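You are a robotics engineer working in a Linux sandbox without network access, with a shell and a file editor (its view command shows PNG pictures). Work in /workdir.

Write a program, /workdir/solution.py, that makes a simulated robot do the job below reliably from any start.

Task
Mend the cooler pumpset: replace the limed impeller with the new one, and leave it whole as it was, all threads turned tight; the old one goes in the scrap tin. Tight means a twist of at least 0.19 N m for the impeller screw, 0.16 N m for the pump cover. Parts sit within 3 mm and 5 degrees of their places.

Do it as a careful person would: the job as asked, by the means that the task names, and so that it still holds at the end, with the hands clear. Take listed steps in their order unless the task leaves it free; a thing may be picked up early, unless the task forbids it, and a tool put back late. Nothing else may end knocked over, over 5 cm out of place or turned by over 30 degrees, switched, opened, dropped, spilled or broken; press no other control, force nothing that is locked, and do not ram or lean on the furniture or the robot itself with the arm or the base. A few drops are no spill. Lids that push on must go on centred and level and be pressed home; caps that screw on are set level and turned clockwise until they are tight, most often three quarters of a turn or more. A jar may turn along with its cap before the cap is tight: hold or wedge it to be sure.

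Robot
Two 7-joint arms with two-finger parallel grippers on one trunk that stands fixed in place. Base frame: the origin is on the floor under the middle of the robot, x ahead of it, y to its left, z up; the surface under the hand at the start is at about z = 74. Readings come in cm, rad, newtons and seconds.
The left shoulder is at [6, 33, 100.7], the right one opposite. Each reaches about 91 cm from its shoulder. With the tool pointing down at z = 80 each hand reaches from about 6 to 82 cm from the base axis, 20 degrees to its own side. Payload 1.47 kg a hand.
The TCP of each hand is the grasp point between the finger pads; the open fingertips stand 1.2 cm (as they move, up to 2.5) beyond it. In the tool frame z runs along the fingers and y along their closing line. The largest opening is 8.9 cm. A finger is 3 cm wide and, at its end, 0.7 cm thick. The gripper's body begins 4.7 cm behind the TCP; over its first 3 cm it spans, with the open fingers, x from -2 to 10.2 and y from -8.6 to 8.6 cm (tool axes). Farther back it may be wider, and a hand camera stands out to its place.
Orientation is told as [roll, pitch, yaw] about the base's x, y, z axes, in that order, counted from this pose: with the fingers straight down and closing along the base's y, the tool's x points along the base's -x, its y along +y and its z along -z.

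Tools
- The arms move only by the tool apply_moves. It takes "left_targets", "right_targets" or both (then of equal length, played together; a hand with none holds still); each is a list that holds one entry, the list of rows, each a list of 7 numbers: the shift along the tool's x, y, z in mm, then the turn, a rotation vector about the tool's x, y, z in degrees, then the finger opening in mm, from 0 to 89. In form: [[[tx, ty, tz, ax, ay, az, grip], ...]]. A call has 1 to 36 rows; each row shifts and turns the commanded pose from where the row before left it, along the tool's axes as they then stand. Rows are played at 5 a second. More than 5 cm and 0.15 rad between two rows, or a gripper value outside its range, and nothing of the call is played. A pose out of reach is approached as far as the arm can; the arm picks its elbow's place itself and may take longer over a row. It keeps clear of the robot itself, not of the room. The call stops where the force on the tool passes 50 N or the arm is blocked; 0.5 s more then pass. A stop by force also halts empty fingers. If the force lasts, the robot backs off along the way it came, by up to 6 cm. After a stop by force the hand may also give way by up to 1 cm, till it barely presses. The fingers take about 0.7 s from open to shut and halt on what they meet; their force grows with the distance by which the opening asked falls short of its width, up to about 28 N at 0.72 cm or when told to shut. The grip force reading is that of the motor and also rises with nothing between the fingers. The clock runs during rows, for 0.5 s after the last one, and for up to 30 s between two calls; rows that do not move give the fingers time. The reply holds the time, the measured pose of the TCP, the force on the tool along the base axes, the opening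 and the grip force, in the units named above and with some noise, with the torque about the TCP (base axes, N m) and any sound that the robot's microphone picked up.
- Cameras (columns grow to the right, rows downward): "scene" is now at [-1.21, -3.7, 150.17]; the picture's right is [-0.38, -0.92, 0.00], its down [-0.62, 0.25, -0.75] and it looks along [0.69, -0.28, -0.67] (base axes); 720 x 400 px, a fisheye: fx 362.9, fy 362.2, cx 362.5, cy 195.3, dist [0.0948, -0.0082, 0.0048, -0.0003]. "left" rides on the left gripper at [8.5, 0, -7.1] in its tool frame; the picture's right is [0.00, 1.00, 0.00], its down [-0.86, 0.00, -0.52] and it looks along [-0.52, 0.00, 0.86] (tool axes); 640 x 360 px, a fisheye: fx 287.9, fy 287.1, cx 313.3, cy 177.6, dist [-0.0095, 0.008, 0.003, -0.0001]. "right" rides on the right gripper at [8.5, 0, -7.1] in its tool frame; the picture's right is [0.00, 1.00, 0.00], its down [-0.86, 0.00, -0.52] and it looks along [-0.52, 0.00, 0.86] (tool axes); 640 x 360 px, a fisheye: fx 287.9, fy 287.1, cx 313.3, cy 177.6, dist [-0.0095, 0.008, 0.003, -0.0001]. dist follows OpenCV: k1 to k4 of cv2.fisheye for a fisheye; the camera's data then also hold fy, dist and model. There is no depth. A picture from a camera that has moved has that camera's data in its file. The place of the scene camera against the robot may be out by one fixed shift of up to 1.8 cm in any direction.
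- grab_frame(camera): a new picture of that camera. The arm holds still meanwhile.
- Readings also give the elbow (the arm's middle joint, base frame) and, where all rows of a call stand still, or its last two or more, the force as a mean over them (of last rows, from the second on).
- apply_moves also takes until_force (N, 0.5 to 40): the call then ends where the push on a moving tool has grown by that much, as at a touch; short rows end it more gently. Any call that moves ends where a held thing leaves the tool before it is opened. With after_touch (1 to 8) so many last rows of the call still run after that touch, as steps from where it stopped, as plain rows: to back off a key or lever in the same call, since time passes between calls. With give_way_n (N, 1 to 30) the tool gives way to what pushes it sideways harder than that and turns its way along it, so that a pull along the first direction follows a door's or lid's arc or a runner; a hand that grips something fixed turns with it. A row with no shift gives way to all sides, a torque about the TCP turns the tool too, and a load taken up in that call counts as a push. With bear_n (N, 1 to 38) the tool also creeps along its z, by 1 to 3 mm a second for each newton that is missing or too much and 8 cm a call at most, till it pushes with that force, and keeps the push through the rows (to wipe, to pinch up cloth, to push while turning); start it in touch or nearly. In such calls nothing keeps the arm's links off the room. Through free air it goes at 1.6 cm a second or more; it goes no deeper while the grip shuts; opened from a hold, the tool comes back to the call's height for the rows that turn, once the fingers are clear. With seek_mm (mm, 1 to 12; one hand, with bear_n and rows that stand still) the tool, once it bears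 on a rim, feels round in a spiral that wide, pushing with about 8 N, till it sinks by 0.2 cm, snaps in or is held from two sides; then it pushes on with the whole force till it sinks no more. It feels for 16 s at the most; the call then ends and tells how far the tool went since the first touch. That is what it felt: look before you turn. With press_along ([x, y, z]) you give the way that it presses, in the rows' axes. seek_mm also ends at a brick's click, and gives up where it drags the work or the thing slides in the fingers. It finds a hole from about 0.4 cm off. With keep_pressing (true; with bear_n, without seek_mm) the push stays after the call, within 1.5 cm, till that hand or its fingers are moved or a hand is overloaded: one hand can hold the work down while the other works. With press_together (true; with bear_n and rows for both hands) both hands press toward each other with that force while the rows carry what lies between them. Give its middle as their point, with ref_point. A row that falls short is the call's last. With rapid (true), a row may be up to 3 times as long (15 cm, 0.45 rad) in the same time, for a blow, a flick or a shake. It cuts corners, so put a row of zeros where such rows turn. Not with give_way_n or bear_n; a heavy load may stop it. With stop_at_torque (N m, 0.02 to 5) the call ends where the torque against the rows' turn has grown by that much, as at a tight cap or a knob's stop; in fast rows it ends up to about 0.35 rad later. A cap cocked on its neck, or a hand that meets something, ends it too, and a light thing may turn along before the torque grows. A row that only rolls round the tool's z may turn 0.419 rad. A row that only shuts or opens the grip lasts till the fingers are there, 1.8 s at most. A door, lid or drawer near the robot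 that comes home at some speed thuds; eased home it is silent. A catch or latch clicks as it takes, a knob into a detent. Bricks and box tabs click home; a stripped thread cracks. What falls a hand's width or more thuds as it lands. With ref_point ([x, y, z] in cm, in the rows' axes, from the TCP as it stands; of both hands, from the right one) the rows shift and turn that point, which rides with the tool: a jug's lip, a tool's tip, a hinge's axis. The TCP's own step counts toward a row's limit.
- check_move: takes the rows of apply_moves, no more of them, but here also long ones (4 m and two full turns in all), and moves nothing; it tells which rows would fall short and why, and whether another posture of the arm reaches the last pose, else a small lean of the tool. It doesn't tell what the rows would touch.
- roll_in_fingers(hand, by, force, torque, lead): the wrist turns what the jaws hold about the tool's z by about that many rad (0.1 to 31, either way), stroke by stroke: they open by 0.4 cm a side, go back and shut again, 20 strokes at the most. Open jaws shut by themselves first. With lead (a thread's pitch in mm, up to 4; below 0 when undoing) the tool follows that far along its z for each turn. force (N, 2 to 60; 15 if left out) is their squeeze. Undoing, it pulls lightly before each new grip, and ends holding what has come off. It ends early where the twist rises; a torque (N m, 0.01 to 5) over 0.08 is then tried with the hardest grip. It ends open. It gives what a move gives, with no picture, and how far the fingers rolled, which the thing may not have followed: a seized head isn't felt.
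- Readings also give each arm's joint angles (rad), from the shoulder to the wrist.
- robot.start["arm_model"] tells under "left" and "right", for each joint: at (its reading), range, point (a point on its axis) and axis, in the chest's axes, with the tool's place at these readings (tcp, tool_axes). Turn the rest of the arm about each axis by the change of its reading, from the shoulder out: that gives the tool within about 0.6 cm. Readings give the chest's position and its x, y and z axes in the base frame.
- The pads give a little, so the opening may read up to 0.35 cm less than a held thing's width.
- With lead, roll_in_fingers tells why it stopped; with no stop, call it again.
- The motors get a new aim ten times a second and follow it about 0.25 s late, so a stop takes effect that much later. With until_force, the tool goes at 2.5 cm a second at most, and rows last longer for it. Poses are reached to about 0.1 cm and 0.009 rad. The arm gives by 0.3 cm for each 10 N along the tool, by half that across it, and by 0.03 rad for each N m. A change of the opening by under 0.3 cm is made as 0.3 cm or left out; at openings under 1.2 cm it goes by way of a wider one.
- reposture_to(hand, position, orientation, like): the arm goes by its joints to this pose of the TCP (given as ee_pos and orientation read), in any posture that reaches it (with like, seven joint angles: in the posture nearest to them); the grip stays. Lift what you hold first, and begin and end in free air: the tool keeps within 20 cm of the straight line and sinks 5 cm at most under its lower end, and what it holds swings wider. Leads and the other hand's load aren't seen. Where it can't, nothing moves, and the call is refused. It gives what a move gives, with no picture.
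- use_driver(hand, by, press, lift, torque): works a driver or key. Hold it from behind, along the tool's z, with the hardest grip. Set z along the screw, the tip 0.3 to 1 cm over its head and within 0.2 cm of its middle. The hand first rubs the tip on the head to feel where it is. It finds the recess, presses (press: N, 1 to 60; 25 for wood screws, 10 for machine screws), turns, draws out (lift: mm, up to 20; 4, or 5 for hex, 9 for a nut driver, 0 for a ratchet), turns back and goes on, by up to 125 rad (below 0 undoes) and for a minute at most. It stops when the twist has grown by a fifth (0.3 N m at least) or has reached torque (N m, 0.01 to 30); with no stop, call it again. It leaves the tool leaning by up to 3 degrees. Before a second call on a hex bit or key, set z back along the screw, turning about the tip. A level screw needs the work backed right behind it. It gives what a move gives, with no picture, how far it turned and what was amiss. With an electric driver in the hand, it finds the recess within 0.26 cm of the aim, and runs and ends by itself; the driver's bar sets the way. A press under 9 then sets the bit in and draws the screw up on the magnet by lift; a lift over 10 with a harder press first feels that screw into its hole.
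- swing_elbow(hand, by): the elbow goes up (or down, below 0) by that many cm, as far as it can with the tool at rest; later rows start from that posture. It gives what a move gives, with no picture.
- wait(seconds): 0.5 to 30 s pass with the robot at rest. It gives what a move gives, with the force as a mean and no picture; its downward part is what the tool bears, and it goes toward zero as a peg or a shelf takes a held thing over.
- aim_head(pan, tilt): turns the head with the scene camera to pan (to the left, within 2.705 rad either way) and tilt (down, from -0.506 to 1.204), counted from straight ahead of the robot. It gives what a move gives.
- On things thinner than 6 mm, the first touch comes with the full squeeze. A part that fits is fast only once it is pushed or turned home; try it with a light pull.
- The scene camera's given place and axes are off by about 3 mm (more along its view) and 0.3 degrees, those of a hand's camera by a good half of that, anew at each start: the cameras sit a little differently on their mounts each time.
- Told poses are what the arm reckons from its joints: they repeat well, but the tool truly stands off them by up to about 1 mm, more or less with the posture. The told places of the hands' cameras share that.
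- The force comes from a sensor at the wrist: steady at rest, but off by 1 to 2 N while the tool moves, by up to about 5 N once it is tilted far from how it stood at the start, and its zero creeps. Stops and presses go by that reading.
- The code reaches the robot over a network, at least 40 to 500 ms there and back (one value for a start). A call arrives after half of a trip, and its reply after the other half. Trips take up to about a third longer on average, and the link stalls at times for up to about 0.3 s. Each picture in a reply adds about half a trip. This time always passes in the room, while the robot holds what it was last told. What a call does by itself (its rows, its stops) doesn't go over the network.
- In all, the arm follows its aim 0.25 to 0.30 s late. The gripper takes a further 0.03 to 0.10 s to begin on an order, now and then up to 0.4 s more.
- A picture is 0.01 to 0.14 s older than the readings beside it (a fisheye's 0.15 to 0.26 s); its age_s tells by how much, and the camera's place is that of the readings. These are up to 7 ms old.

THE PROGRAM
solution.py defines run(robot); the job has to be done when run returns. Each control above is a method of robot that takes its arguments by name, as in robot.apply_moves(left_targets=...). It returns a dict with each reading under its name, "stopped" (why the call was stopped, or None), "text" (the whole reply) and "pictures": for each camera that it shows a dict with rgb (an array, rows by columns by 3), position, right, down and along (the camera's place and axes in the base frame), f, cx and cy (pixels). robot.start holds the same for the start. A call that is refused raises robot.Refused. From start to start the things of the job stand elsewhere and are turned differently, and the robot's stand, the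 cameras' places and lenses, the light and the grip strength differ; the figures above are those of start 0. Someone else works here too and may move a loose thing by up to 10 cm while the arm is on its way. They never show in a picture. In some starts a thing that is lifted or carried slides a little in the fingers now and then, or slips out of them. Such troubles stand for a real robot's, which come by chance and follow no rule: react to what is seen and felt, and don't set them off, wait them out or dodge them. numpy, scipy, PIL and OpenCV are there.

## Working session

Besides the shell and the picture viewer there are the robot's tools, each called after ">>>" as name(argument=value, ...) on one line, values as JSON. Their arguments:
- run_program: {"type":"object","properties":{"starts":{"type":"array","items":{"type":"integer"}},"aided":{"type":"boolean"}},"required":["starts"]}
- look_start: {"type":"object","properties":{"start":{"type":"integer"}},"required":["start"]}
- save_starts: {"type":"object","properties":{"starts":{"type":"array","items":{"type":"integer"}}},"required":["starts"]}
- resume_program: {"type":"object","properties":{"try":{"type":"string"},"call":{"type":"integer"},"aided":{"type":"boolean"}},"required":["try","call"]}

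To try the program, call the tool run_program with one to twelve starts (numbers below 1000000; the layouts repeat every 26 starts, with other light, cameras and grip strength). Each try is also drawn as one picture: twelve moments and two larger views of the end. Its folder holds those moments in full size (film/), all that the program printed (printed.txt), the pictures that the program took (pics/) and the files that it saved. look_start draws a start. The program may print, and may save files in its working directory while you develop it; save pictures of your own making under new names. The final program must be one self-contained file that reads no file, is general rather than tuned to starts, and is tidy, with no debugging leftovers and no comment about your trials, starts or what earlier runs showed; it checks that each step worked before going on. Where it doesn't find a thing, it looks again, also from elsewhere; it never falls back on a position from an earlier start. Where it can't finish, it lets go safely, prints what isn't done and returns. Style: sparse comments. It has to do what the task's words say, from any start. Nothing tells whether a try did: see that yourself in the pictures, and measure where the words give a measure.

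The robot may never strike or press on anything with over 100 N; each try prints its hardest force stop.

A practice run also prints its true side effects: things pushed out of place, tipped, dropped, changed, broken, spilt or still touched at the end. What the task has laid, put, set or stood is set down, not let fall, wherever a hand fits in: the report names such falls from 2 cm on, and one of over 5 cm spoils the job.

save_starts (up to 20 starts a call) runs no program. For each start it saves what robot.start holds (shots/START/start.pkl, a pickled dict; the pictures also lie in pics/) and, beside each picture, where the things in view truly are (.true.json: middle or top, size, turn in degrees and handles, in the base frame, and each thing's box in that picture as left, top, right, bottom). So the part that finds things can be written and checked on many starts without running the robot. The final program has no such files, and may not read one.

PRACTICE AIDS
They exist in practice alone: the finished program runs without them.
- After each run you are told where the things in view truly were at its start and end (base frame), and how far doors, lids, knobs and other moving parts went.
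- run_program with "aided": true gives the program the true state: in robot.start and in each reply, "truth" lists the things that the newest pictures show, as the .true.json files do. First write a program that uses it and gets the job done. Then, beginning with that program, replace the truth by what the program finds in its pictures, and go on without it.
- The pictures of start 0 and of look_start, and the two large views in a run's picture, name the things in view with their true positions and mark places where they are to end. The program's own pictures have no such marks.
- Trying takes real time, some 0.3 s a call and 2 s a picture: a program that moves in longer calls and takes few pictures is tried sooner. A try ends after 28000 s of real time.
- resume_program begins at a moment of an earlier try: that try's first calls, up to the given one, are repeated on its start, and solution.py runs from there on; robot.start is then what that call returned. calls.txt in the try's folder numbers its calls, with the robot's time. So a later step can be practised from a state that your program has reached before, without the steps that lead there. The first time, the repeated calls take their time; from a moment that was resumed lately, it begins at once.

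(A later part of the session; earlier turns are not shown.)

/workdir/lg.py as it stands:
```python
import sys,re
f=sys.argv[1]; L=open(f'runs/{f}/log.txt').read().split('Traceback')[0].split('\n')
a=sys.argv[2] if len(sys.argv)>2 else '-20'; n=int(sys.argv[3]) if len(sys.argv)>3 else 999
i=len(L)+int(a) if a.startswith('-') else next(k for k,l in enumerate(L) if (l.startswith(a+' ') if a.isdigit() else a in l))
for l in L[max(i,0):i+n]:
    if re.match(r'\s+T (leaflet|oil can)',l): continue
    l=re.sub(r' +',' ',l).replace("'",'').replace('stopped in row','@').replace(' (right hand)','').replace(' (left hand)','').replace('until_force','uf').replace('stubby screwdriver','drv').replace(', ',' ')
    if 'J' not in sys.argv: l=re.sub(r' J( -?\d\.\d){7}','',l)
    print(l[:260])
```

```bash
cd /workdir && for s in 4 17 24; do echo == $s; grep -E ">> (find|across|DROP|TROUBLE|put|hole|GONE)|T (new imp|stubby|pump str)" runs/020_start$s/log.txt | awk '/ T /{t=$0; next} {if (t!="" && $0 ~ /find|across/) print t; t=""; print}' | sed -E 's/ +/ /g; s/np.float64//g; s/array//g; s/rel \[.*//; s/([0-9]\.[0-9]{2})[0-9]+/\1/g' | cut -c1-150 | awk '/TROUBLE the screwdriver is not|TROUBLE the cover|did not get|out of reach/{n++} n<2' | head -24; done; python3 lg.py 020_start4 "does not come down" 1 >/dev/null; grep -n "does not come down" runs/020_start4/log.txt | head -1
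```

```text
== 4
 >> DROP new impeller
 T new impeller [75.4, -58.1, 75.4] tilt 112 yaw -104.0 
 >> find new impeller [ 58.58 -44.95 76. ] None None 0.0
 >> find new impeller None [ 74.89 -58.36 74.95] [-0.34 0.17 0.93] 0.67
 >> find new impeller [ 74.56 -58.19 75.88] [ 74.16 -58.07 75.66] [ 0.88 -0.23 -0.42] 0.75
 >> across new impeller 114.61 5.17 Pose(p=([ 74.92, -58.27, 76.73]), yaw=(-194.67), tilt=([-1.27, -4.84, 0. ])) 119.61
 >> put new impeller [50. 6. 74.] -0.27
 T new impeller [51.9, 5.6, 75.4] tilt 112 yaw -102.0 
 >> find new impeller [50.73 5.79 76.06] [50.72 5.6 75.62] [ 0.91 -0.21 -0.37] 0.71
 >> across new impeller 111.56 5.0 Pose(p=([51.63, 5.39, 76.74]), yaw=(-13.09), tilt=([0., 0., 0.])) -111.56
 >> put new impeller [50. 6. 74.] -0.34
 T new impeller [51.7, 5.1, 75.4] tilt 112 yaw -120.0 
 >> find new impeller [50.69 5.54 76.1 ] [50.73 5.49 75.62] [ 0.76 -0.49 -0.43] 0.7
 >> across new impeller 115.24 5.0 Pose(p=([51.49, 5.01, 76.68]), yaw=(-32.57), tilt=([0., 0., 0.])) -115.24
 >> put new impeller [50. 6. 74.] -0.25
 T new impeller [51.7, 5.1, 75.4] tilt 112 yaw -122.0 
 >> find new impeller [50.66 5.58 76.13] [50.72 5.52 75.6 ] [ 0.75 -0.51 -0.43] 0.7
 >> across new impeller 115.33 5.0 Pose(p=([51.47, 5.01, 76.66]), yaw=(-34.15), tilt=([0., 0., 0.])) -115.33
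 >> put new impeller [50. 6. 74.] -0.27
 >> TROUBLE the new impeller does not come upright
 >> find new impeller [50.67 5.54 76.08] [50.67 5.49 75.61] [ 0.75 -0.5 -0.43] 0.7
 >> across new impeller 115.27 5.0 Pose(p=([51.42, 4.99, 76.67]), yaw=(-33.86), tilt=([0., 0., 0.])) -115.27
 >> put new impeller [50. 6. 74.] -0.29
 T new impeller [51.6, 5.1, 75.4] tilt 112 yaw -123.0 
== 17
 >> DROP new impeller
 T new impeller [64.9, 6.0, 75.4] tilt 180 yaw -83.0 
 >> find new impeller [49.55 7.79 76. ] [64.91 6.13 77.04] [-0.1 0.02 -0.99] 0.69
 >> find new impeller [64.81 6.15 76.04] [64.93 6.05 76.87] [ 0.01 0. -1. ] 0.72
 >> across new impeller 179.41 5.17 Pose(p=([64.81, 6.05, 77.35]), yaw=(-176.23), tilt=([ 0.33, -4.99, 0. ])) 184.41
 >> TROUBLE the new impeller slipped out of the fingers
 T new impeller [49.4, -13.5, 75.4] tilt 0 yaw 75.0 
 >> find new impeller [ 53.76 -13.59 76. ] [ 49.35 -13.29 74.09] [ 0.04 -0.08 1. ] 0.66
 >> find new impeller [ 49.39 -13.37 75.08] [ 49.43 -13.34 74.13] [-0.01 -0.05 1. ] 0.67
 >> DROP screwdriver
 T stubby screwdriver [40.0, 5.1, 75.4] tilt 78 yaw 69.0 
 >> find screwdriver [48.26 9.44 76. ] [42.76 8.79 75.05] [-0.5 -0.85 0.14] 0.35
 >> find screwdriver [39.27 2.81 76.06] [42.54 8.75 74.81] [-0.48 -0.86 0.16] 0.48
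 >> across screwdriver 80.86 1.5 Pose(p=([38.78, 2.02, 77.31]), yaw=(60.76), tilt=([ 26.18, -14.65, -0. ])) 50.86
 >> TROUBLE a place is out of reach of the left arm
== 24
 >> DROP new impeller
 T new impeller [63.4, -19.1, 75.4] tilt 113 yaw 44.0 
 >> find new impeller [ 57.63 -19.52 76. ] [ 64.8 -19.32 75.89] [-0.9 0.18 -0.4 ] 0.78
 >> find new impeller [ 63.91 -19.14 75.49] [ 64.68 -19.27 75.81] [-0.88 0.14 -0.46] 0.63
 >> across new impeller 117.14 4.38 Pose(p=([ 62.47, -18.92, 75.98]), yaw=(170.92), tilt=([-10.25, -64.19, 0. ])) -52.14
 >> put new impeller [50. 2. 74.] 0.37
 T new impeller [49.8, 1.6, 75.4] tilt 0 yaw 78.0 
 >> find new impeller [50.14 1.64 76.05] [49.85 1.59 74.24] [-0.07 -0.02 1. ] 0.64
 >> DROP screwdriver
 T stubby screwdriver [59.9, -38.7, 74.9] tilt 166 yaw 71.0 
 >> find screwdriver [ 64.36 -35.78 76. ] [ 61.21 -34.53 74.2 ] [-0.32 -0.93 0.2 ] 0.45
 >> find screwdriver [ 59. -41.03 75.56] [ 61.27 -34.1 75.53] [-0.3 -0.95 0.02] 0.45
 >> across screwdriver 88.98 0.83 Pose(p=([ 58.93, -41.41, 77.1 ]), yaw=(-287.73), tilt=([23.81, -7.61, -0. ])) 63.98
 >> hole screwdriver 0 2.29
 T stubby screwdriver [69.3, -27.3, 79.5] tilt 83 yaw -43.0 
 >> find screwdriver [ 68.08 -25.94 84.36] [ 69.25 -27.55 74.83] [-0.03 0.07 1. ] 0.31
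 >> find screwdriver None [ 64.79 -26.5 87.87] [ 0.63 -0.19 -0.75] 0.41
 >> find screwdriver [ 69.21 -27.81 82.6 ] [ 68.75 -23.49 87.27] [ 0.05 -0.66 -0.75] 0.2
 >> find screwdriver None [ 64.32 -24.99 77.91] [ 0.81 -0.39 0.43] 0.41
 >> find screwdriver [ 69.99 -27.75 80.94] None None 0.0
 >> find screwdriver None [ 66.95 -24.91 76. ] [ 0.49 -0.57 0.66] 0.39
 >> find screwdriver [ 70.36 -28.9 80.63] None None 0.0
 >> find screwdriver None None None 0.0
 >> TROUBLE the screwdriver is not to be found
188:   >> TROUBLE the new impeller does not come down
```

```bash
cd /workdir && n=$(grep -n "does not come down" runs/020_start4/log.txt | head -1 | cut -d: -f1); sed -n "$((n-12)),$((n+40))p" runs/020_start4/log.txt | grep -v grab_frame | sed -E 's/ +/ /g; s/, / /g; s/np.float64//g; s/array//g' | cut -c1-250 | head -44
```

```text
111 t291.6 R r18 [49.29 1.78 86.08] [ 0. 0. 71.] F [-0.4 -0.2 -0.2] Tz 0.0 w 8.83 J 1.0 0.4 -0.4 1.8 0.2 0.9 2.5 
 >> find new impeller [50.62 5.58 76.1 ] [50.68 5.51 75.61] [ 0.75 -0.52 -0.41] 0.71
 >> across new impeller 114.45 5.0 Pose(p=([51.43 4.99 76.68]) yaw=(-35.00603830505446) tilt=([0. 0. 0.])) -114.45
113 t298.7 R r27 [51.45 5.0 81.99] [ 0. 0.2 -34.9] F [-0.2 -0.2 0.1] Tz -0.01 w 5.64 J 0.6 0.6 0.1 1.7 -0.1 0.9 -1.8 
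114 t302.5 R r16 {'until_force': 3.0} [51.45 5.03 76.69] [ 0. 0.2 -34.9] F [-0.3 -0.2 0.0] Tz 0.0 w 5.64 J 0.6 0.7 0.1 1.7 -0.1 0.8 -1.8 
115 t304.0 R r2 [51.47 5.03 76.81] [ 0. 0.2 -34.8] F [-0.9 -0.9 2.5] Tz 0.0 w 3.67 J 0.6 0.7 0.1 1.7 -0.1 0.8 -1.8 
 T new impeller [51.6 5.0 75.4] tilt 112 yaw -122.0 rel [-0.13 0.05 1.41]
116 t309.2 R r23 [50.33 5.8 78.91] [ 0. -24.4 -34.9] F [-0.1 0.0 0.3] Tz -0.03 w 3.41 J 0.8 0.6 0.0 1.8 -0.6 0.8 -1.3 
 T new impeller [51.5 5.1 75.5] tilt 120 yaw -114.0 rel [0.17 0.1 3.67]
117 t310.3 R r13 {'until_force': 2.5} [50.33 5.8 78.91] [ 0.1 -24.4 -34.8] F [0.0 -0.1 0.6] Tz -0.02 w 3.41 J 0.8 0.6 0.0 1.8 -0.6 0.8 -1.3 stopped in row 2 (right hand): TOUCH
 >> put new impeller [50. 6. 74.] 1.59
 >> TROUBLE the new impeller does not come down
118 t312.5 R r20 [50.21 5.77 100.16] [ 0. -24.3 -34.8] F [-0.3 -0.2 0.2] Tz -0.01 w 0.0 J 0.8 0.3 0.1 1.6 -0.5 1.2 -1.5 stopped in row 10 (right hand): the held thing left the tool heard: thud
 T new impeller [39.6 19.4 76.9] tilt 124 yaw 126.0 
 >> TROUBLE the new impeller slipped out of the fingers
119 t316.0 R r14 [47.55 8.76 85.92] [ 0.2 0.1 -48.7] F [-0.1 -0.1 0.2] Tz 0.0 w 8.88 J 0.7 0.5 0.1 1.7 -0.1 1.0 -1.4 
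 T new impeller [40.1 23.5 75.4] tilt 113 yaw 25.0 
121 t320.3 R r18 [54.15 6.57 94.0] [ 0.1 -0.1 -168.9] F [-0.1 -0.6 0.1] Tz 0.01 w 8.88 J 0.8 0.6 -0.1 1.4 0.1 1.2 0.4 
123 t324.7 R r18 [48.95 1.95 86.02] [ 0. 0.1 71.3] F [-0.1 -0.1 0.2] Tz 0.0 w 8.88 J 1.1 0.4 -0.5 1.8 0.3 0.9 2.4 
 >> find new impeller [50.21 5.77 76. ] None None 0.0
125 t329.9 R r22 [55.04 -53.94 102.12] [ 0. 0.1 71.3] F [-0.5 -0.5 0.2] Tz 0.0 w 8.88 J 0.5 0.3 -1.0 1.6 0.3 1.3 1.3 
126 t331.8 L reposture_to [42.02 30.03 111.02] [-15.9 -5.8 26.1] F [0.0 -0.7 0.3] Tz 0.03 w 4.32 J 0.1 -0.6 -0.1 2.2 0.1 1.3 -2.7 
127 t337.1 R reposture_to [41.98 -29.98 110.98] [ 15.9 -5.8 -25.8] F [-0.1 -0.1 0.2] Tz 0.0 w 8.88 J 0.1 -0.6 -0.1 2.2 0.1 1.3 -2.7 
128 t338.5 R aim_head {'pan': 0.3 'tilt': 0.9} [42.0 -29.99 110.99] [ 15.9 -5.8 -25.9] F [-0.3 -0.5 0.2] Tz 0.0 w 8.88 J 0.1 -0.6 -0.1 2.2 0.1 1.3 -2.7 
 >> find new impeller None [40.23 23.57 74.69] [ 0.61 -0.52 0.61] 0.66
132 t343.6 R reposture_to [55.01 -54.05 102.0] [ 0.1 0.1 156.9] F [0.0 -0.3 0.4] Tz -0.01 w 8.88 J -0.4 0.2 -0.0 1.7 0.0 1.3 -0.0 
133 t349.0 R r24 [37.58 25.27 85.55] [ 0.1 -0.1 -32.1] F [-0.2 -0.5 0.3] Tz -0.01 w 8.88 J 0.7 0.9 0.6 1.2 -0.5 1.2 -1.3 
135 t351.0 R r10 [38.02 25.26 85.53] [ -0.1 0. -129.8] F [0.0 -0.2 0.6] Tz -0.01 w 8.88 J 0.9 0.8 0.3 1.2 -0.2 1.2 0.3 right hand out of reach approached as far as the arm can: row 6 (row 6: the arm would meet the other arm; short by 1.9 cm and 0.105
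 >> TROUBLE the right arm did not get where it should
 >> GONE new impeller
136 t351.8 R r29 [38.03 25.26 85.55] [ -0.1 0. -129.7] F [-0.4 -0.3 0.5] Tz -0.01 w 8.88 J 0.9 0.8 0.3 1.2 -0.2 1.2 0.3 right hand out of reach approached as far as the arm can: row 1 (row 1: the arm would meet the other arm; short by 3.3 cm and 0.0 
 >> TROUBLE the right arm did not get where it should
137 t352.6 R r29 [38.03 25.26 85.55] [ -0.1 0. -129.7] F [-0.2 -0.2 0.6] Tz -0.01 w 8.88 J 0.9 0.8 0.3 1.2 -0.2 1.2 0.3 right hand out of reach approached as far as the arm can: row 1 (row 1: the arm would meet the other arm; short by 3.3 cm and 0.0 
 >> TROUBLE the right arm did not get where it should
138 t353.5 R r29 [38.03 25.26 85.55] [ -0.1 0. -129.7] F [-0.3 -0.4 0.4] Tz -0.01 w 8.88 J 0.9 0.8 0.3 1.2 -0.2 1.2 0.3 right hand out of reach approached as far as the arm can: row 1 (row 1: the arm would meet the other arm; short by 3.3 cm and 0.0 
 >> TROUBLE the right arm did not get where it should
139 t354.3 R r29 [38.03 25.26 85.55] [ -0.1 0. -129.7] F [-0.3 -0.4 0.5] Tz -0.01 w 8.88 J 0.9 0.8 0.3 1.2 -0.2 1.2 0.3 right hand out of reach approached as far as the arm can: row 1 (row 1: the arm would meet the other arm; short by 3.3 cm and 0.0 
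 >> TROUBLE the right arm did not get where it should
140 t355.2 R r29 [38.03 25.26 85.55] [ -0.1 0. -129.7] F [-0.3 -0.3 0.2] Tz -0.01 w 8.88 J 0.9 0.8 0.3 1.2 -0.2 1.2 0.3 right hand out of reach approached as far as the arm can: row 1 (row 1: the arm would meet the other arm; short by 3.3 cm and 0.0 
 >> TROUBLE the right arm did not get where it should
141 t356.0 R r29 [38.03 25.26 85.55] [ -0.1 0. -129.7] F [-0.5 -0.3 0.7] Tz -0.01 w 8.88 J 0.9 0.8 0.3 1.2 -0.2 1.2 0.3 right hand out of reach approached as far as the arm can: row 1 (row 1: the arm would meet the other arm; short by 3.3 cm and 0.0 
 >> TROUBLE the right arm did not get where it should
142 t356.9 R r29 [38.03 25.26 85.55] [ -0.1 0. -129.7] F [-0.5 -0.4 0.4] Tz -0.01 w 8.88 J 0.9 0.8 0.3 1.2 -0.2 1.2 0.3 right hand out of reach approached as far as the arm can: row 1 (row 1: the arm would meet the other arm; short by 3.3 cm and 0.0 
 >> TROUBLE the right arm did not get where it should
```

```bash
cd /workdir && ls && wc -l src/*.py && cat mk.sh && cat src/a_vision.py
```

```text
colstat.py
dbg.py
geo.py
joint.py
lg.py
lib0.py
main1.py
mk.sh
mock.py
mont.py
pics
runs
shots
slides.py
solution.py
src
src_019
start0
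summ.py
tv.py
tv2.py
tv3.py
tv4.py
v
  203 src/a_vision.py
  213 src/b_arm.py
  163 src/c_bench.py
  206 src/d_hands.py
  324 src/e_job.py
   62 src/t_tumble.py
   53 src/z_dev.py
 1224 total
cat src/a_vision.py src/b_arm.py src/c_bench.py src/d_hands.py src/e_job.py $1 src/z_dev.py > solution.py
python3 -c "import ast;ast.parse(open('solution.py').read())"
"""Replace the impeller of the cooler pumpset. Lengths are in cm, angles in degrees."""
from dataclasses import dataclass, field, replace
from itertools import product

import cv2
import numpy as np
from scipy.spatial.transform import Rotation

TABLE = 74.0
UP = np.array([0.0, 0.0, 1.0])
BENCH = ((28.0, 84.0), (-58.0, 58.0))


class Trouble(Exception):
    pass


def unit(v):
    return v / (np.linalg.norm(v, axis=-1, keepdims=True) + 1e-9)


def apart(a, b):
    return float(np.hypot(a[0] - b[0], a[1] - b[1]))


def heading(angle):
    return np.array([np.cos(np.radians(angle)), np.sin(np.radians(angle)), 0.0])


def ramp(v, zero, one):
    return np.clip((v - zero) / (one - zero), 0, 1)


class View:
    """A fisheye picture with its colours taken relative to the grey bench."""

    def __init__(self, picture, hidden=()):
        self.cam = picture
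        self.eye = np.array(picture['position'], float)
        self.axes = np.array([picture['right'], picture['down'], picture['along']], float)
        rgb = cv2.GaussianBlur(np.asarray(picture['rgb'], np.float32), (0, 0), 0.8)
        rows, cols = rgb.shape[:2]
        v, u = np.mgrid[:rows, :cols]
        seen = np.uint8(np.hypot(u - picture['cx'], v - picture['cy']) < 1.07 * picture['f'])
        for points in hidden:
            cv2.fillConvexPoly(seen, cv2.convexHull(np.int32(self.project(points))), 0)
        self.seen = np.float32(seen)
        bench = grid(BENCH, 2.0, TABLE)
        tones = self.sample(rgb, bench)[self.sample(self.seen, bench) > 0.9]
        if len(tones) < 20:
            tones = rgb[seen > 0]
        level = tones.sum(1)
        self.rgb = rgb / np.median(tones[level >= 0.5 * np.percentile(level, 75)], 0)
        self.masks = {}

    def project(self, points):
        x, y, z = np.moveaxis((points - self.eye) @ self.axes.T, -1, 0)
        r = np.hypot(x, y) + 1e-9
        t = np.arctan2(r, z)
        d = t * np.polyval([*self.cam['dist'][::-1], 1.0], np.minimum(t * t, 2.5)) / r
        return np.stack([self.cam['cx'] + self.cam['f'] * d * x, self.cam['cy'] + self.cam['fy'] * d * y], -1)

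    def sample(self, image, points):
        uv = np.float32(self.project(points)).reshape(-1, 2)
        padded = np.resize(uv, (len(uv) // 512 + 1, 512, 2))
        values = cv2.remap(image, padded, None, cv2.INTER_LINEAR).reshape(-1, *image.shape[2:])
        return values[:len(uv)].reshape(*points.shape[:-1], *image.shape[2:])

    def blur(self, points):
        return np.linalg.norm(self.eye - points.mean(0)) / self.cam['f']

    def mask(self, colour):
        if colour not in self.masks:
            r, g, b = np.moveaxis(self.rgb + 0.02, -1, 0)
            rg, gb, rb = (r - g) / (r + g), (g - b) / (g + b), (r - b) / (r + b)
            level = (r + g + b) / 3
            terms = {
                'blue': [(rb, -0.12, -0.28), (gb, -0.04, -0.12)],
                'orange': [(rg, 0.17, 0.25), (gb, 0.17, 0.3)],
                'red': [(rg, 0.18, 0.3), (gb, 0.24, 0.14)],
                'yellow': [(gb, 0.2, 0.3), (rg, 0.13, 0.09), (rg, -0.08, -0.02), (g, 0.4, 0.6)],
                'black': [(level, 0.58, 0.42), (abs(rb), 0.25, 0.15), (abs(rg), 0.2, 0.1)],
                'beige': [(rb, 0.035, 0.075), (rb, 0.32, 0.24), (rg, 0.14, 0.09)],
            }[colour]
            self.masks[colour] = np.float32(np.min([ramp(*term) for term in terms], 0))
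        return self.masks[colour]

    def match(self, colour, rings, feet, slack, axes=UP):
        """How well a turned body with these (radius, height) rings fills its outline in this colour."""
        radii, heights = np.array(rings, float).T
        feet, axes = feet[:, None], np.broadcast_to(axes, feet.shape)[:, None]
        middle = feet + heights.mean() * axes
        sight = unit(middle - self.eye)
        across = unit(np.cross(sight, axes + 1e-4))
        angle = (np.arange(20)[:, None] + 0.5) * np.pi / 10
        normal = np.cos(angle) * across + np.sin(angle) * np.cross(across, sight)
        along = np.sum(normal * axes, -1, keepdims=True)
        radial = normal - along * axes
        ring = np.argmax(heights * along + radii * np.linalg.norm(radial, axis=-1, keepdims=True), -1)[..., None]
        edge = feet + heights[ring] * axes + radii[ring] * unit(radial)
        points = np.stack([edge - slack * normal, 0.55 * edge + 0.45 * middle, edge + slack * normal])
        seen = self.sample(self.seen, points).min(0)
        inner, core, outer = self.sample(self.mask(colour), points)
        return np.sum(seen * (0.6 * inner + 0.4 * core - outer), 1) / np.maximum(seen.sum(1), 13)


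def grid(area, step, z):
    x, y = np.meshgrid(*(np.arange(low, high + step / 2, step) for low, high in area))
    return np.stack([x.ravel(), y.ravel(), np.full(x.size, z)], -1)


def around(point, radius):
    return [(c - radius, c + radius) for c in point[:2]]


def cube(area, step, low, high):
    return np.vstack([grid(area, step, z) for z in np.arange(low, high, step)])


@dataclass(eq=False)
class Part:
    """A turned body. Its heights count from its foot, that of its seat on the pump from the bench."""
    name: str
    looks: list
    radius: float
    height: float
    middle: float = 0.0  # where it is gripped when it lies on its side
    width: float = 0.0  # between the fingers, when it is gripped from above
    grip: float = 0.0  # height of the TCP then
    seat: float = 0.0
    entry: float = 0.0  # how far it slides onto the pump
    rest: float = 0.0  # how much of that is thread
    thread: float = 0.0
    state: str = 'laid'  # or 'fitted', 'held', 'lost'
    at: np.ndarray = None

    def lose(self, near, why):
        self.state, self.at = 'lost', near
        return Trouble(why)

    def fit(self, views, area, z):
        """The best place for the upright part in the area, and its score."""
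        step = 0.25 * self.radius
        for slack in (1.1 * step, 0.6 * step, 0.4 * step):
            feet = grid(area, step, z)
            slack = max(slack, *(view.blur(feet) for view in views))
            scores = np.sort([view.match(*self.looks[0], feet, slack) for view in views], 0)[-2:].mean(0)
            best = feet[np.argmax(scores)]
            area, step = around(best, step), step / 4
        return best, float(scores.max())

    def locate(self, views, points, count):
        """Foot, axis and score of the part in any attitude about one of the points, as the best views show it."""
        colour, rings = self.looks[0]
        hits = np.sort([view.sample(view.mask(colour) * view.seen, points) for view in views], 0)[-2]
        if hits.max(initial=0) < 0.5:
            return None, None, 0.0
        random, height = np.random.default_rng(0), np.mean(rings, 0)[1]
        poses = np.hstack([random.choice(points[hits >= 0.5], 8000), random.normal(size=(8000, 3))])
        blur = max(view.blur(poses[:, :3]) for view in views)
        for spread in (0.4, 0.3, 0.2, 0.14, 0.1, 0.06, 0.03, 0.0):
            poses[:, 3:] = axes = unit(poses[:, 3:])
            feet = poses[:, :3] - height * axes
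            slack = max((0.06 + 0.5 * spread) * self.radius, blur)
            each = [np.mean([view.match(*look, feet, slack, axes) for look in self.looks], 0) for view in views]
            scores = np.sort(each, 0)[-count:].mean(0)
            best = np.argsort(-scores)[:80]
            scatter = random.normal(size=(80, 30, 6)) * spread * np.repeat([0.5 * self.radius, 0.8], 3)
            poses = np.vstack([poses[best], *(poses[best, None] + scatter)])
        return feet[best[0]], axes[best[0]], float(scores[best[0]])


def make_parts():
    vanes = [(1.85, 0.0), (1.85, 0.3), (0.92, 2.8)]
    handle = [('yellow', [(1.7, 8.4), (1.2, 9.2)]), ('black', [(1.2, 5.0), (1.65, 6.6), (1.7, 8.2)]),
              ('yellow', [(1.4, 4.25), (1.3, 4.9)])]
    return (
        Part('strainer', [('blue', [(3.45, 0.0), (3.45, 6.0), (1.4, 7.6)])], radius=3.45, height=7.6, middle=3.5,
             width=2.8, grip=8.65, seat=13.5, entry=4.0, state='fitted'),
        Part('cover', [('black', [(2.8, 0.0), (2.8, 2.0), (1.5, 3.8)])], radius=2.8, height=3.8, middle=1.4,
             width=5.56, grip=2.7, seat=14.7, entry=2.0, rest=0.6, thread=0.3, state='fitted'),
        Part('limed impeller', [('beige', vanes)], radius=1.85, height=2.8, middle=1.0,
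             width=1.87, grip=4.15, seat=14.9, entry=3.1, state='fitted'),
        Part('new impeller', [('orange', vanes)], radius=1.85, height=2.8, middle=1.0,
             width=1.82, grip=4.15, seat=14.9, entry=3.1),
        Part('screw', [], radius=0.8, height=1.6, middle=1.15,
             width=0.88, grip=3.68, seat=16.6, entry=1.4, rest=0.5, thread=0.08, state='fitted'),
        Part('screwdriver', handle, radius=1.7, height=9.35, middle=7.0, width=3.25, grip=7.19, entry=4.5),
        Part('scrap tin', [('red', [(5.8, 0.0), (6.2, 3.2)])], radius=8.0, height=3.2),
    )


def tip_reach(opening):
    return float(np.interp(opening, [0, 1.5, 3.0, 6.0, 8.9], [2.44, 2.51, 2.5, 2.12, 1.22]))


def finger_hulls(opening):
    """Point sets in the tool frame whose hulls cover the fingers and their links."""
    tip, half = tip_reach(opening), opening / 2
    finger = [(half - 0.2, tip + 0.2), (half + 1.0, tip + 0.2), (half - 0.2, tip - 6.5), (half + 2.2, tip - 6.5)]
    link = [(half, tip - 5.0), (half + 3.2, tip - 5.0), (half + 4.2, tip - 8.0), (0.5, -7.0)]
    return [np.array([(x, side * y, z) for x in (-1.7, 1.7) for y, z in outline])
            for side in (-1, 1) for outline in (finger, link)]
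```

```bash
cd /workdir && cat src/b_arm.py
```

```text
@dataclass
class Pose:
    """TCP place, turn about the vertical (not wrapped) and a level rotation vector that tilts the tool."""
    p: np.ndarray
    yaw: float
    tilt: np.ndarray = field(default_factory=lambda: np.zeros(3))

    @property
    def axes(self):
        turn = Rotation.from_rotvec(self.tilt, degrees=True) * Rotation.from_euler('z', self.yaw, degrees=True)
        return turn.as_matrix() * [-1, 1, -1]

    def beyond(self, length):
        return self.p + length * self.axes[:, 2]

    def placing(self, offset, point):
        """The same attitude, with the point at that offset in the tool frame."""
        return replace(self, p=point - self.axes @ offset)

    def raised(self, height):
        return replace(self, p=self.p + height * UP)

    def toward(self, other, share):
        return Pose(*(a + share * (b - a) for a, b in zip(vars(self).values(), vars(other).values())))

    def share(self, goal, now):
        """How much of the way to the goal lies behind the third pose."""
        way, gone = (np.append(pose.p - self.p, 0.05 * (pose.yaw - self.yaw)) for pose in (goal, now))
        return gone @ way / (way @ way + 1e-9)

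    def to_base(self, points):
        return points @ self.axes.T + self.p


def pitched(yaw, pitch):
    """An attitude with the fingers closing level and the hand leaning toward its camera's side."""
    return Pose(np.zeros(3), yaw, -pitch * heading(yaw + 90))


@dataclass
class Load:
    part: Part
    foot: np.ndarray  # in the tool frame
    slant: float  # of the part's axis against the hand's, toward the camera
    yaw: float  # of the hand when it took the part


class Link:
    """The robot, with its latest readings."""

    def __init__(self, robot):
        self.robot, self.last = robot, robot.start

    def call(self, name, **arguments):
        try:
            reply = getattr(self.robot, name)(**arguments)
        except self.robot.Refused as refusal:
            raise Trouble(f'{name} was refused: {refusal}')
        if 'left_ee_pos' in reply:
            self.last = reply
        return reply

    def picture(self, camera):
        return self.call('grab_frame', camera=camera)['pictures'][camera]


class Arm:
    REACH = 64.4

    def __init__(self, link, name):
        self.link, self.name = link, name
        self.side = 1 if name == 'left' else -1
        self.shoulder = np.array([6.0, 33.0 * self.side, 100.7])
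        self.opening = min(self.width, 8.9)
        self.load = None
        self.resync()

    def read(self, key):
        return np.array(self.link.last[f'{self.name}_{key}'], float)

    @property
    def width(self):
        return float(self.read('grip_width'))

    @property
    def z(self):
        return float(self.read('ee_pos')[2])

    @property
    def hang(self):
        return float(np.linalg.norm(self.load.foot)) if self.load else 2.5

    @property
    def pose(self):
        p = self.read('ee_pos')
        turn = Rotation.from_euler('xyz', self.read('orientation'))
        axis = turn.apply(UP)
        tilt = unit(np.cross(UP, axis)) * np.degrees(np.arctan2(np.hypot(*axis[:2]), axis[2]))
        yaw = (Rotation.from_rotvec(-tilt, degrees=True) * turn).as_rotvec(degrees=True)[2]
        rough = self.bearing(p) + self.side * np.degrees(self.read('joint angles')[6] + np.pi)
        return Pose(p, yaw + 360 * round((rough - yaw) / 360), tilt)

    def resync(self):
        self.aim, self.readings = self.pose, 1

    def bearing(self, p):
        return float(np.degrees(np.arctan2(p[1] - self.shoulder[1], p[0] - self.shoulder[0])))

    def yaws(self, p):
        """The lowest and highest yaw that the last joint allows at this place."""
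        return sorted(self.bearing(p) + self.side * spin for spin in (30, 330))

    def stretch(self, pose):
        """Distance from the shoulder to the wrist."""
        flange, axis = pose.beyond(-24.7), pose.axes[:, 2]
        back = self.shoulder - flange
        return float(np.linalg.norm(back - 7.6 * unit(back - axis * (back @ axis))))

    def within_reach(self, pose, reach=REACH):
        """The pose, leaned about the lowest point of hand and load as far as the reach demands."""
        outward = heading(self.bearing(pose.p) - 90)
        for lean in np.arange(0, 50, 0.5):
            leaned = replace(pose, tilt=pose.tilt + lean * outward).placing(self.hang * UP, pose.beyond(self.hang))
            if self.stretch(leaned) <= reach:
                return leaned
        raise Trouble(f'a place is out of reach of the {self.name} arm')

    def rows_between(self, a, b, step, roll):
        rolls = np.array_equal(a.tilt, b.tilt) and np.linalg.norm(b.p - a.p) < 0.3
        turn = abs(b.yaw - a.yaw) / roll if rolls else (abs(b.yaw - a.yaw) + np.linalg.norm(b.tilt - a.tilt)) / 8.0
        count = int(np.ceil(max(np.linalg.norm(b.p - a.p) / step, turn, 1)))
        poses = [a.toward(b, i / count) for i in range(count + 1)]
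        rows = []
        for first, second in zip(poses, poses[1:]):
            turn = Rotation.from_matrix(first.axes.T @ second.axes).as_rotvec(degrees=True)
            shift = 10 * (second.p - first.p) @ first.axes
            rows.append([float(v) for v in (*shift, *turn * [not rolls, not rolls, 1], 10 * self.opening)])
        return rows

    def go(self, *moves, step=4.0, roll=23.5, empty=False, **options):
        """Plays poses, finger openings and pauses (None); returns whether a stop that was asked for ended them."""
        start, rows = self.aim, []
        for move in moves:
            if isinstance(move, float):
                self.opening = move
                if move > 0:
                    self.load = None
            goal = move if isinstance(move, Pose) else self.aim
            rows += self.rows_between(self.aim, goal, step, roll)
            self.aim = goal
        for first in range(0, len(rows), 36):
            reply = self.link.call('apply_moves', **{f'{self.name}_targets': [rows[first:first + 36]]}, **options)
            if reply['stopped'] or 'out of reach' in reply['text']:
                self.aim = start.toward(self.aim, start.share(self.aim, self.pose))
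                break
        self.follow('bear_n' in options)
        self.check_load()
        if 'out of reach' in reply['text'] or reply['stopped'] and not options and not empty:
            self.resync()
            raise Trouble(f'the {self.name} arm did not get where it should')
        return bool(reply['stopped'])

    def follow(self, lost):
        """Draws the reckoned aim toward the readings, which scatter about it by the joints' friction."""
        pose = self.pose
        pushed = np.linalg.norm(self.read('force')) > 2.0
        if lost or np.linalg.norm(pose.p - self.aim.p) > (4.0 if pushed else 0.6):
            self.resync()
        elif not pushed and abs(pose.yaw - self.aim.yaw) < 2.0:
            self.readings += 1
            self.aim = self.aim.toward(pose, max(1 / self.readings, 0.15))

    def check_load(self):
        if self.load and self.width < 0.4 * self.load.part.width:
            part, self.load = self.load.part, None
            raise part.lose(np.append(self.pose.p[:2], TABLE + 2), f'the {part.name} slipped out of the fingers')

    def holds(self, width):
        return abs(self.width - width) < 0.25

    def release(self, *moves):
        self.go(min(self.width + 1.6, 8.9), *moves, step=2.0)

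    def lower(self, goal, force=3.0, step=0.15, past=0.0, short=0.2):
        """Goes down till it is at the goal or meets something; returns how far above the goal it ended."""
        for _ in range(4):
            before = self.z
            met = self.go(goal.raised(-past), step=step, until_force=force)
            if not met or self.z < goal.p[2] + short or self.z > before - 0.06:
                break
        return self.z - goal.p[2]

    @property
    def twisted(self):
        joints = self.read('joint angles')
        return abs(joints[0]) > 2.2 or abs(joints[2]) > 1.6

    def unwind(self, pose):
        """Goes to the pose by the joints, with the elbow in the arm's upright plane."""
        bearing, out = self.bearing(pose.p), (apart(pose.p, self.shoulder) - 47) / 17
        like = [np.radians(-self.side * bearing), 0.8 * out, 0, 1.7 - 0.7 * out, 0, 1.4,
                np.radians(self.side * (pose.yaw - bearing) - 180)]
        orientation = Rotation.from_matrix(pose.axes * [-1, 1, -1]).as_euler('xyz')
        self.link.call('reposture_to', hand=self.name, position=pose.p.tolist(),
                       orientation=orientation.tolist(), like=[float(v) for v in like])
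        self.resync()

    def view(self):
        pose = self.pose
        hidden = [pose.to_base(points) for points in finger_hulls(self.width)]
        return View(self.link.picture(self.name), hidden)
```

```bash
cd /workdir && cat src/c_bench.py
```

```text
class Bench:
    """Where things are, and how the hands get about between them."""

    def __init__(self, robot):
        self.link = Link(robot)
        self.arms = self.left, self.right = Arm(self.link, 'left'), Arm(self.link, 'right')
        self.parts = make_parts()
        self.strainer, self.cover, self.old, self.new, self.screw, self.driver, self.tin = self.parts
        self.pump = self.holster = self.worker = self.busy = None
        self.flats = 0.0
        self.overviews = 0

    def seat(self, part):
        return self.pump + part.seat * UP

    def obstacles(self, but=None):
        """Upright cylinders as rows of x, y, radius, top."""
        top = max([17.7] + [part.seat + part.height for part in self.parts if part.state in ('fitted', 'lost')])
        pump_and_spout = [(0, 4.7, top), (-5j, 2.8, 12.5)]
        board = [(x + y, 2.4, 2.3) for x in (-3.6, 0, 3.6) for y in (-6.6j, -3.3j, 0, 3.3j, 6.6j)]
        block = [(4 + y, 2.3, 5.0) for y in (-21j, -24j, -27j)]
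        if but is self.driver and but.state != 'lost':
            block = []
        pump = complex(*self.pump[:2])
        turn = (complex(*self.holster[:2]) - pump) / (4 - 27j)
        things = [((pump + turn * at).real, (pump + turn * at).imag, radius, TABLE + height)
                  for at, radius, height in pump_and_spout + board + block]
        things += [(*part.at[:2], part.radius, part.at[2] + part.height)
                   for part in self.parts if part.state == 'laid' and part is not but]
        return np.array(things)

    def room(self, pose, opening, but=None):
        """The least gap between the hand and anything else; the fingers may come close to the bench."""
        half = opening / 2
        finger = [(-0.8, half + 0.3, 1.8, 0.7), (0.8, half + 0.3, 1.8, 0.7), (0, half + 0.7, -1.0, 1.6),
                  (0, half + 1.9, -4.5, 2.2), (0, 2.5, -10.0, 4.0)]
        balls = np.array([(x, side * y, z, r) for x, y, z, r in finger for side in (-1, 1)]
                         + [(0, 0, -16, 4.8), (0, 0, -24, 6.5), (8.5, 0, -7.0, 2.6), (5, 0, -10, 2.2)])
        centres, things = pose.to_base(balls[:, :3]), self.obstacles(but)
        level = np.linalg.norm(centres[:, None, :2] - things[:, :2], axis=-1) - things[:, 2]
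        above = centres[:, None, 2] - things[:, 3]
        gaps = np.where((level > 0) & (above > 0), np.hypot(level, above), np.maximum(level, above)).min(1)
        gaps[8:] = np.minimum(gaps[8:], centres[8:, 2] - TABLE)
        return float((gaps - balls[:, 3]).min())

    def free_spot(self, arms, alone=False):
        """A place on the bench that these arms reach well; what one arm alone needs goes to that arm's side."""
        spots = grid(((34, 66), (-50, 50)), 2.0, TABLE)
        things = self.obstacles()
        gaps = (np.linalg.norm(spots[:, None, :2] - things[:, :2], axis=-1) - things[:, 2]).min(1)
        reaches = [np.linalg.norm(spots[:, :2] - arm.shoulder[:2], axis=1) for arm in arms]
        cost = (np.linalg.norm(spots - self.pump, axis=1) + 10 * np.maximum(9.0 - gaps, 0)
                + sum(20 * np.maximum(reach - 63, 0) + 6 * np.maximum(50 - reach, 0) for reach in reaches)
                + alone * np.maximum(16 - arms[0].side * spots[:, 1], 0))
        return spots[np.argmin(cost)]

    def travel(self, arm, goal, step=4.0):
        """Up, over whatever lies near the way, and down to the goal."""
        if self.busy not in (None, arm):
            self.park(self.busy)
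        self.busy = arm
        if not arm.load and (arm.twisted or arm.read('joint angles')[1] < -0.5 and arm.z > 105):
            if arm.z < 104:
                arm.go(arm.within_reach(arm.aim.raised(104 - arm.z)))
            arm.unwind(self.parking(arm))
        here, things = arm.aim, self.obstacles()
        lean = max(np.linalg.norm(here.tilt), np.linalg.norm(goal.tilt)) / 60
        way = np.linspace(here.p[:2], goal.p[:2], 20)
        near = np.linalg.norm(way[:, None] - things[:, :2], axis=-1).min(0) < things[:, 2] + 10 + 15 * lean
        low, end = here.p[2] - arm.hang, goal.p[2] - arm.hang
        height = max(things[near, 3].max(initial=TABLE) + 1.5 + 5 * lean, end)
        moves = []
        if low < height - 0.1:
            here = arm.within_reach(here.raised(height - low))
            moves += [here, None]
        over = arm.within_reach(goal.raised(height - end))
        # Near its highest yaw the arm swings its elbow out, and would twist round if it passed close by the shoulder.
        first, last = (min(pose.yaw, arm.yaws(pose.p)[1] - 60) for pose in (here, over))
        if min(apart(here.p, arm.shoulder), apart(over.p, arm.shoulder)) > 54 or lean > 0.3:
            first, last = here.yaw, over.yaw
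        spare = 8.0 * np.linalg.norm(over.p - here.p) / step + 10
        if lean <= 0.3 and abs(np.clip(first, last - spare, last + spare) - here.yaw) > 1:
            moves.append(replace(here, yaw=np.clip(first, last - spare, last + spare)))
        moves += [replace(over, yaw=last), over]
        if height > end + 0.1:
            moves += [arm.within_reach(goal.raised(min(1.0, height - end))), arm.within_reach(goal)]
        arm.go(*moves, None, step=step)

    def parking(self, arm):
        p = np.array([55.0, 54.0 * arm.side, 102.0])
        return Pose(p, np.mean(arm.yaws(p)))

    def park(self, arm):
        self.busy = None
        pose = self.parking(arm)
        low, high = arm.yaws(pose.p)
        self.travel(arm, replace(pose, yaw=np.clip(arm.aim.yaw, low + 30, high - 60)))
        self.busy = None

    def overview(self):
        """Three views of the bench with both hands drawn back, each time from a little elsewhere."""
        if self.busy:
            self.park(self.busy)
        x, y, pan = [(36, 36, 0.0), (42, 40, -0.3), (42, 30, 0.3)][self.overviews % 3]
        self.overviews += 1
        for arm in self.arms:
            p = np.array([x, y * arm.side, 111.0])
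            arm.unwind(Pose(p, arm.bearing(p) + 30 * arm.side, np.array([-12.0 * arm.side, -12, 0])))
        self.link.call('aim_head', pan=pan, tilt=0.9)
        return [View(self.link.picture('scene')), self.left.view(), self.right.view()]

    def look_round(self, point):
        """Three close views of a place, from three sides."""
        arm = min(self.arms, key=lambda one: abs(apart(one.shoulder, point) - 55) + 8 * (one is not self.busy))
        low, high = arm.yaws(point)
        arm.opening, views = 8.9, []
        for yaw in sorted(np.linspace(low, high - 60, 3), reverse=arm.aim.yaw > low + 120):
            pose = Pose(point + 10 * UP - 4 * heading(yaw), yaw)
            while self.room(arm.within_reach(pose), 8.9) < 3:
                pose = pose.raised(2.0)
            self.travel(arm, pose)
            views.append(arm.view())
        return views

    def find(self, part):
        """Foot and axis of a lost part, however it lies."""
        step = 0.35 * part.radius
        points = np.vstack([cube(BENCH, step, TABLE, TABLE + 8), cube(around(self.pump, 7), step, TABLE + 8, TABLE + 24),
                            cube(around(self.holster, 3), step, TABLE + 8, TABLE + 12)])
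        for _ in range(8):
            guess = part.at
            if guess is None:
                foot, axis, score = part.locate(self.overview(), points, 2)
            else:
                gaps = np.linalg.norm((points - guess)[:, :2], axis=1)
                foot, axis, score = part.locate(self.look_round(guess), points[gaps < 16], 3)
                if score < 0.4:
                    points = points[gaps > 2 * part.radius]
            log('find', part.name, guess, foot, axis, score)
            part.at = foot + part.middle * axis if score > 0.25 else None
            if guess is not None and part.at is not None and np.linalg.norm(part.at - guess) < 4:
                if score >= 0.4:
                    return foot, axis
                part.at = None
        raise Trouble(f'the {part.name} is not to be found')

    def sight(self, arm, part):
        """Looks at an upright part from close by; returns whether it is still about where it was thought to be."""
        view = arm.view()
        at, score = part.fit([view], around(part.at, 12.0), part.at[2])
        log('sight', part.name, at, score)
        if score < 0.4:
            raise part.lose(None, f'the {part.name} is not where it was')
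        moved, part.at = apart(at, part.at), at
        if part is self.driver:
            turn = np.exp(1j * np.linspace(0, 2 * np.pi, 72, endpoint=False))
            rim = np.multiply.outer([1.65, 1.75, 1.85, 1.95], np.stack([turn.real, turn.imag, 0 * turn.real], -1))
            yellow = view.sample(view.mask('yellow'), at + 8.6 * UP + rim).mean(0)
            self.flats += (np.degrees(np.angle(-yellow @ turn ** 4)) / 4 - 5 - self.flats + 45) % 90 - 45
            log('flats', self.flats)
        return moved < 2.5
```

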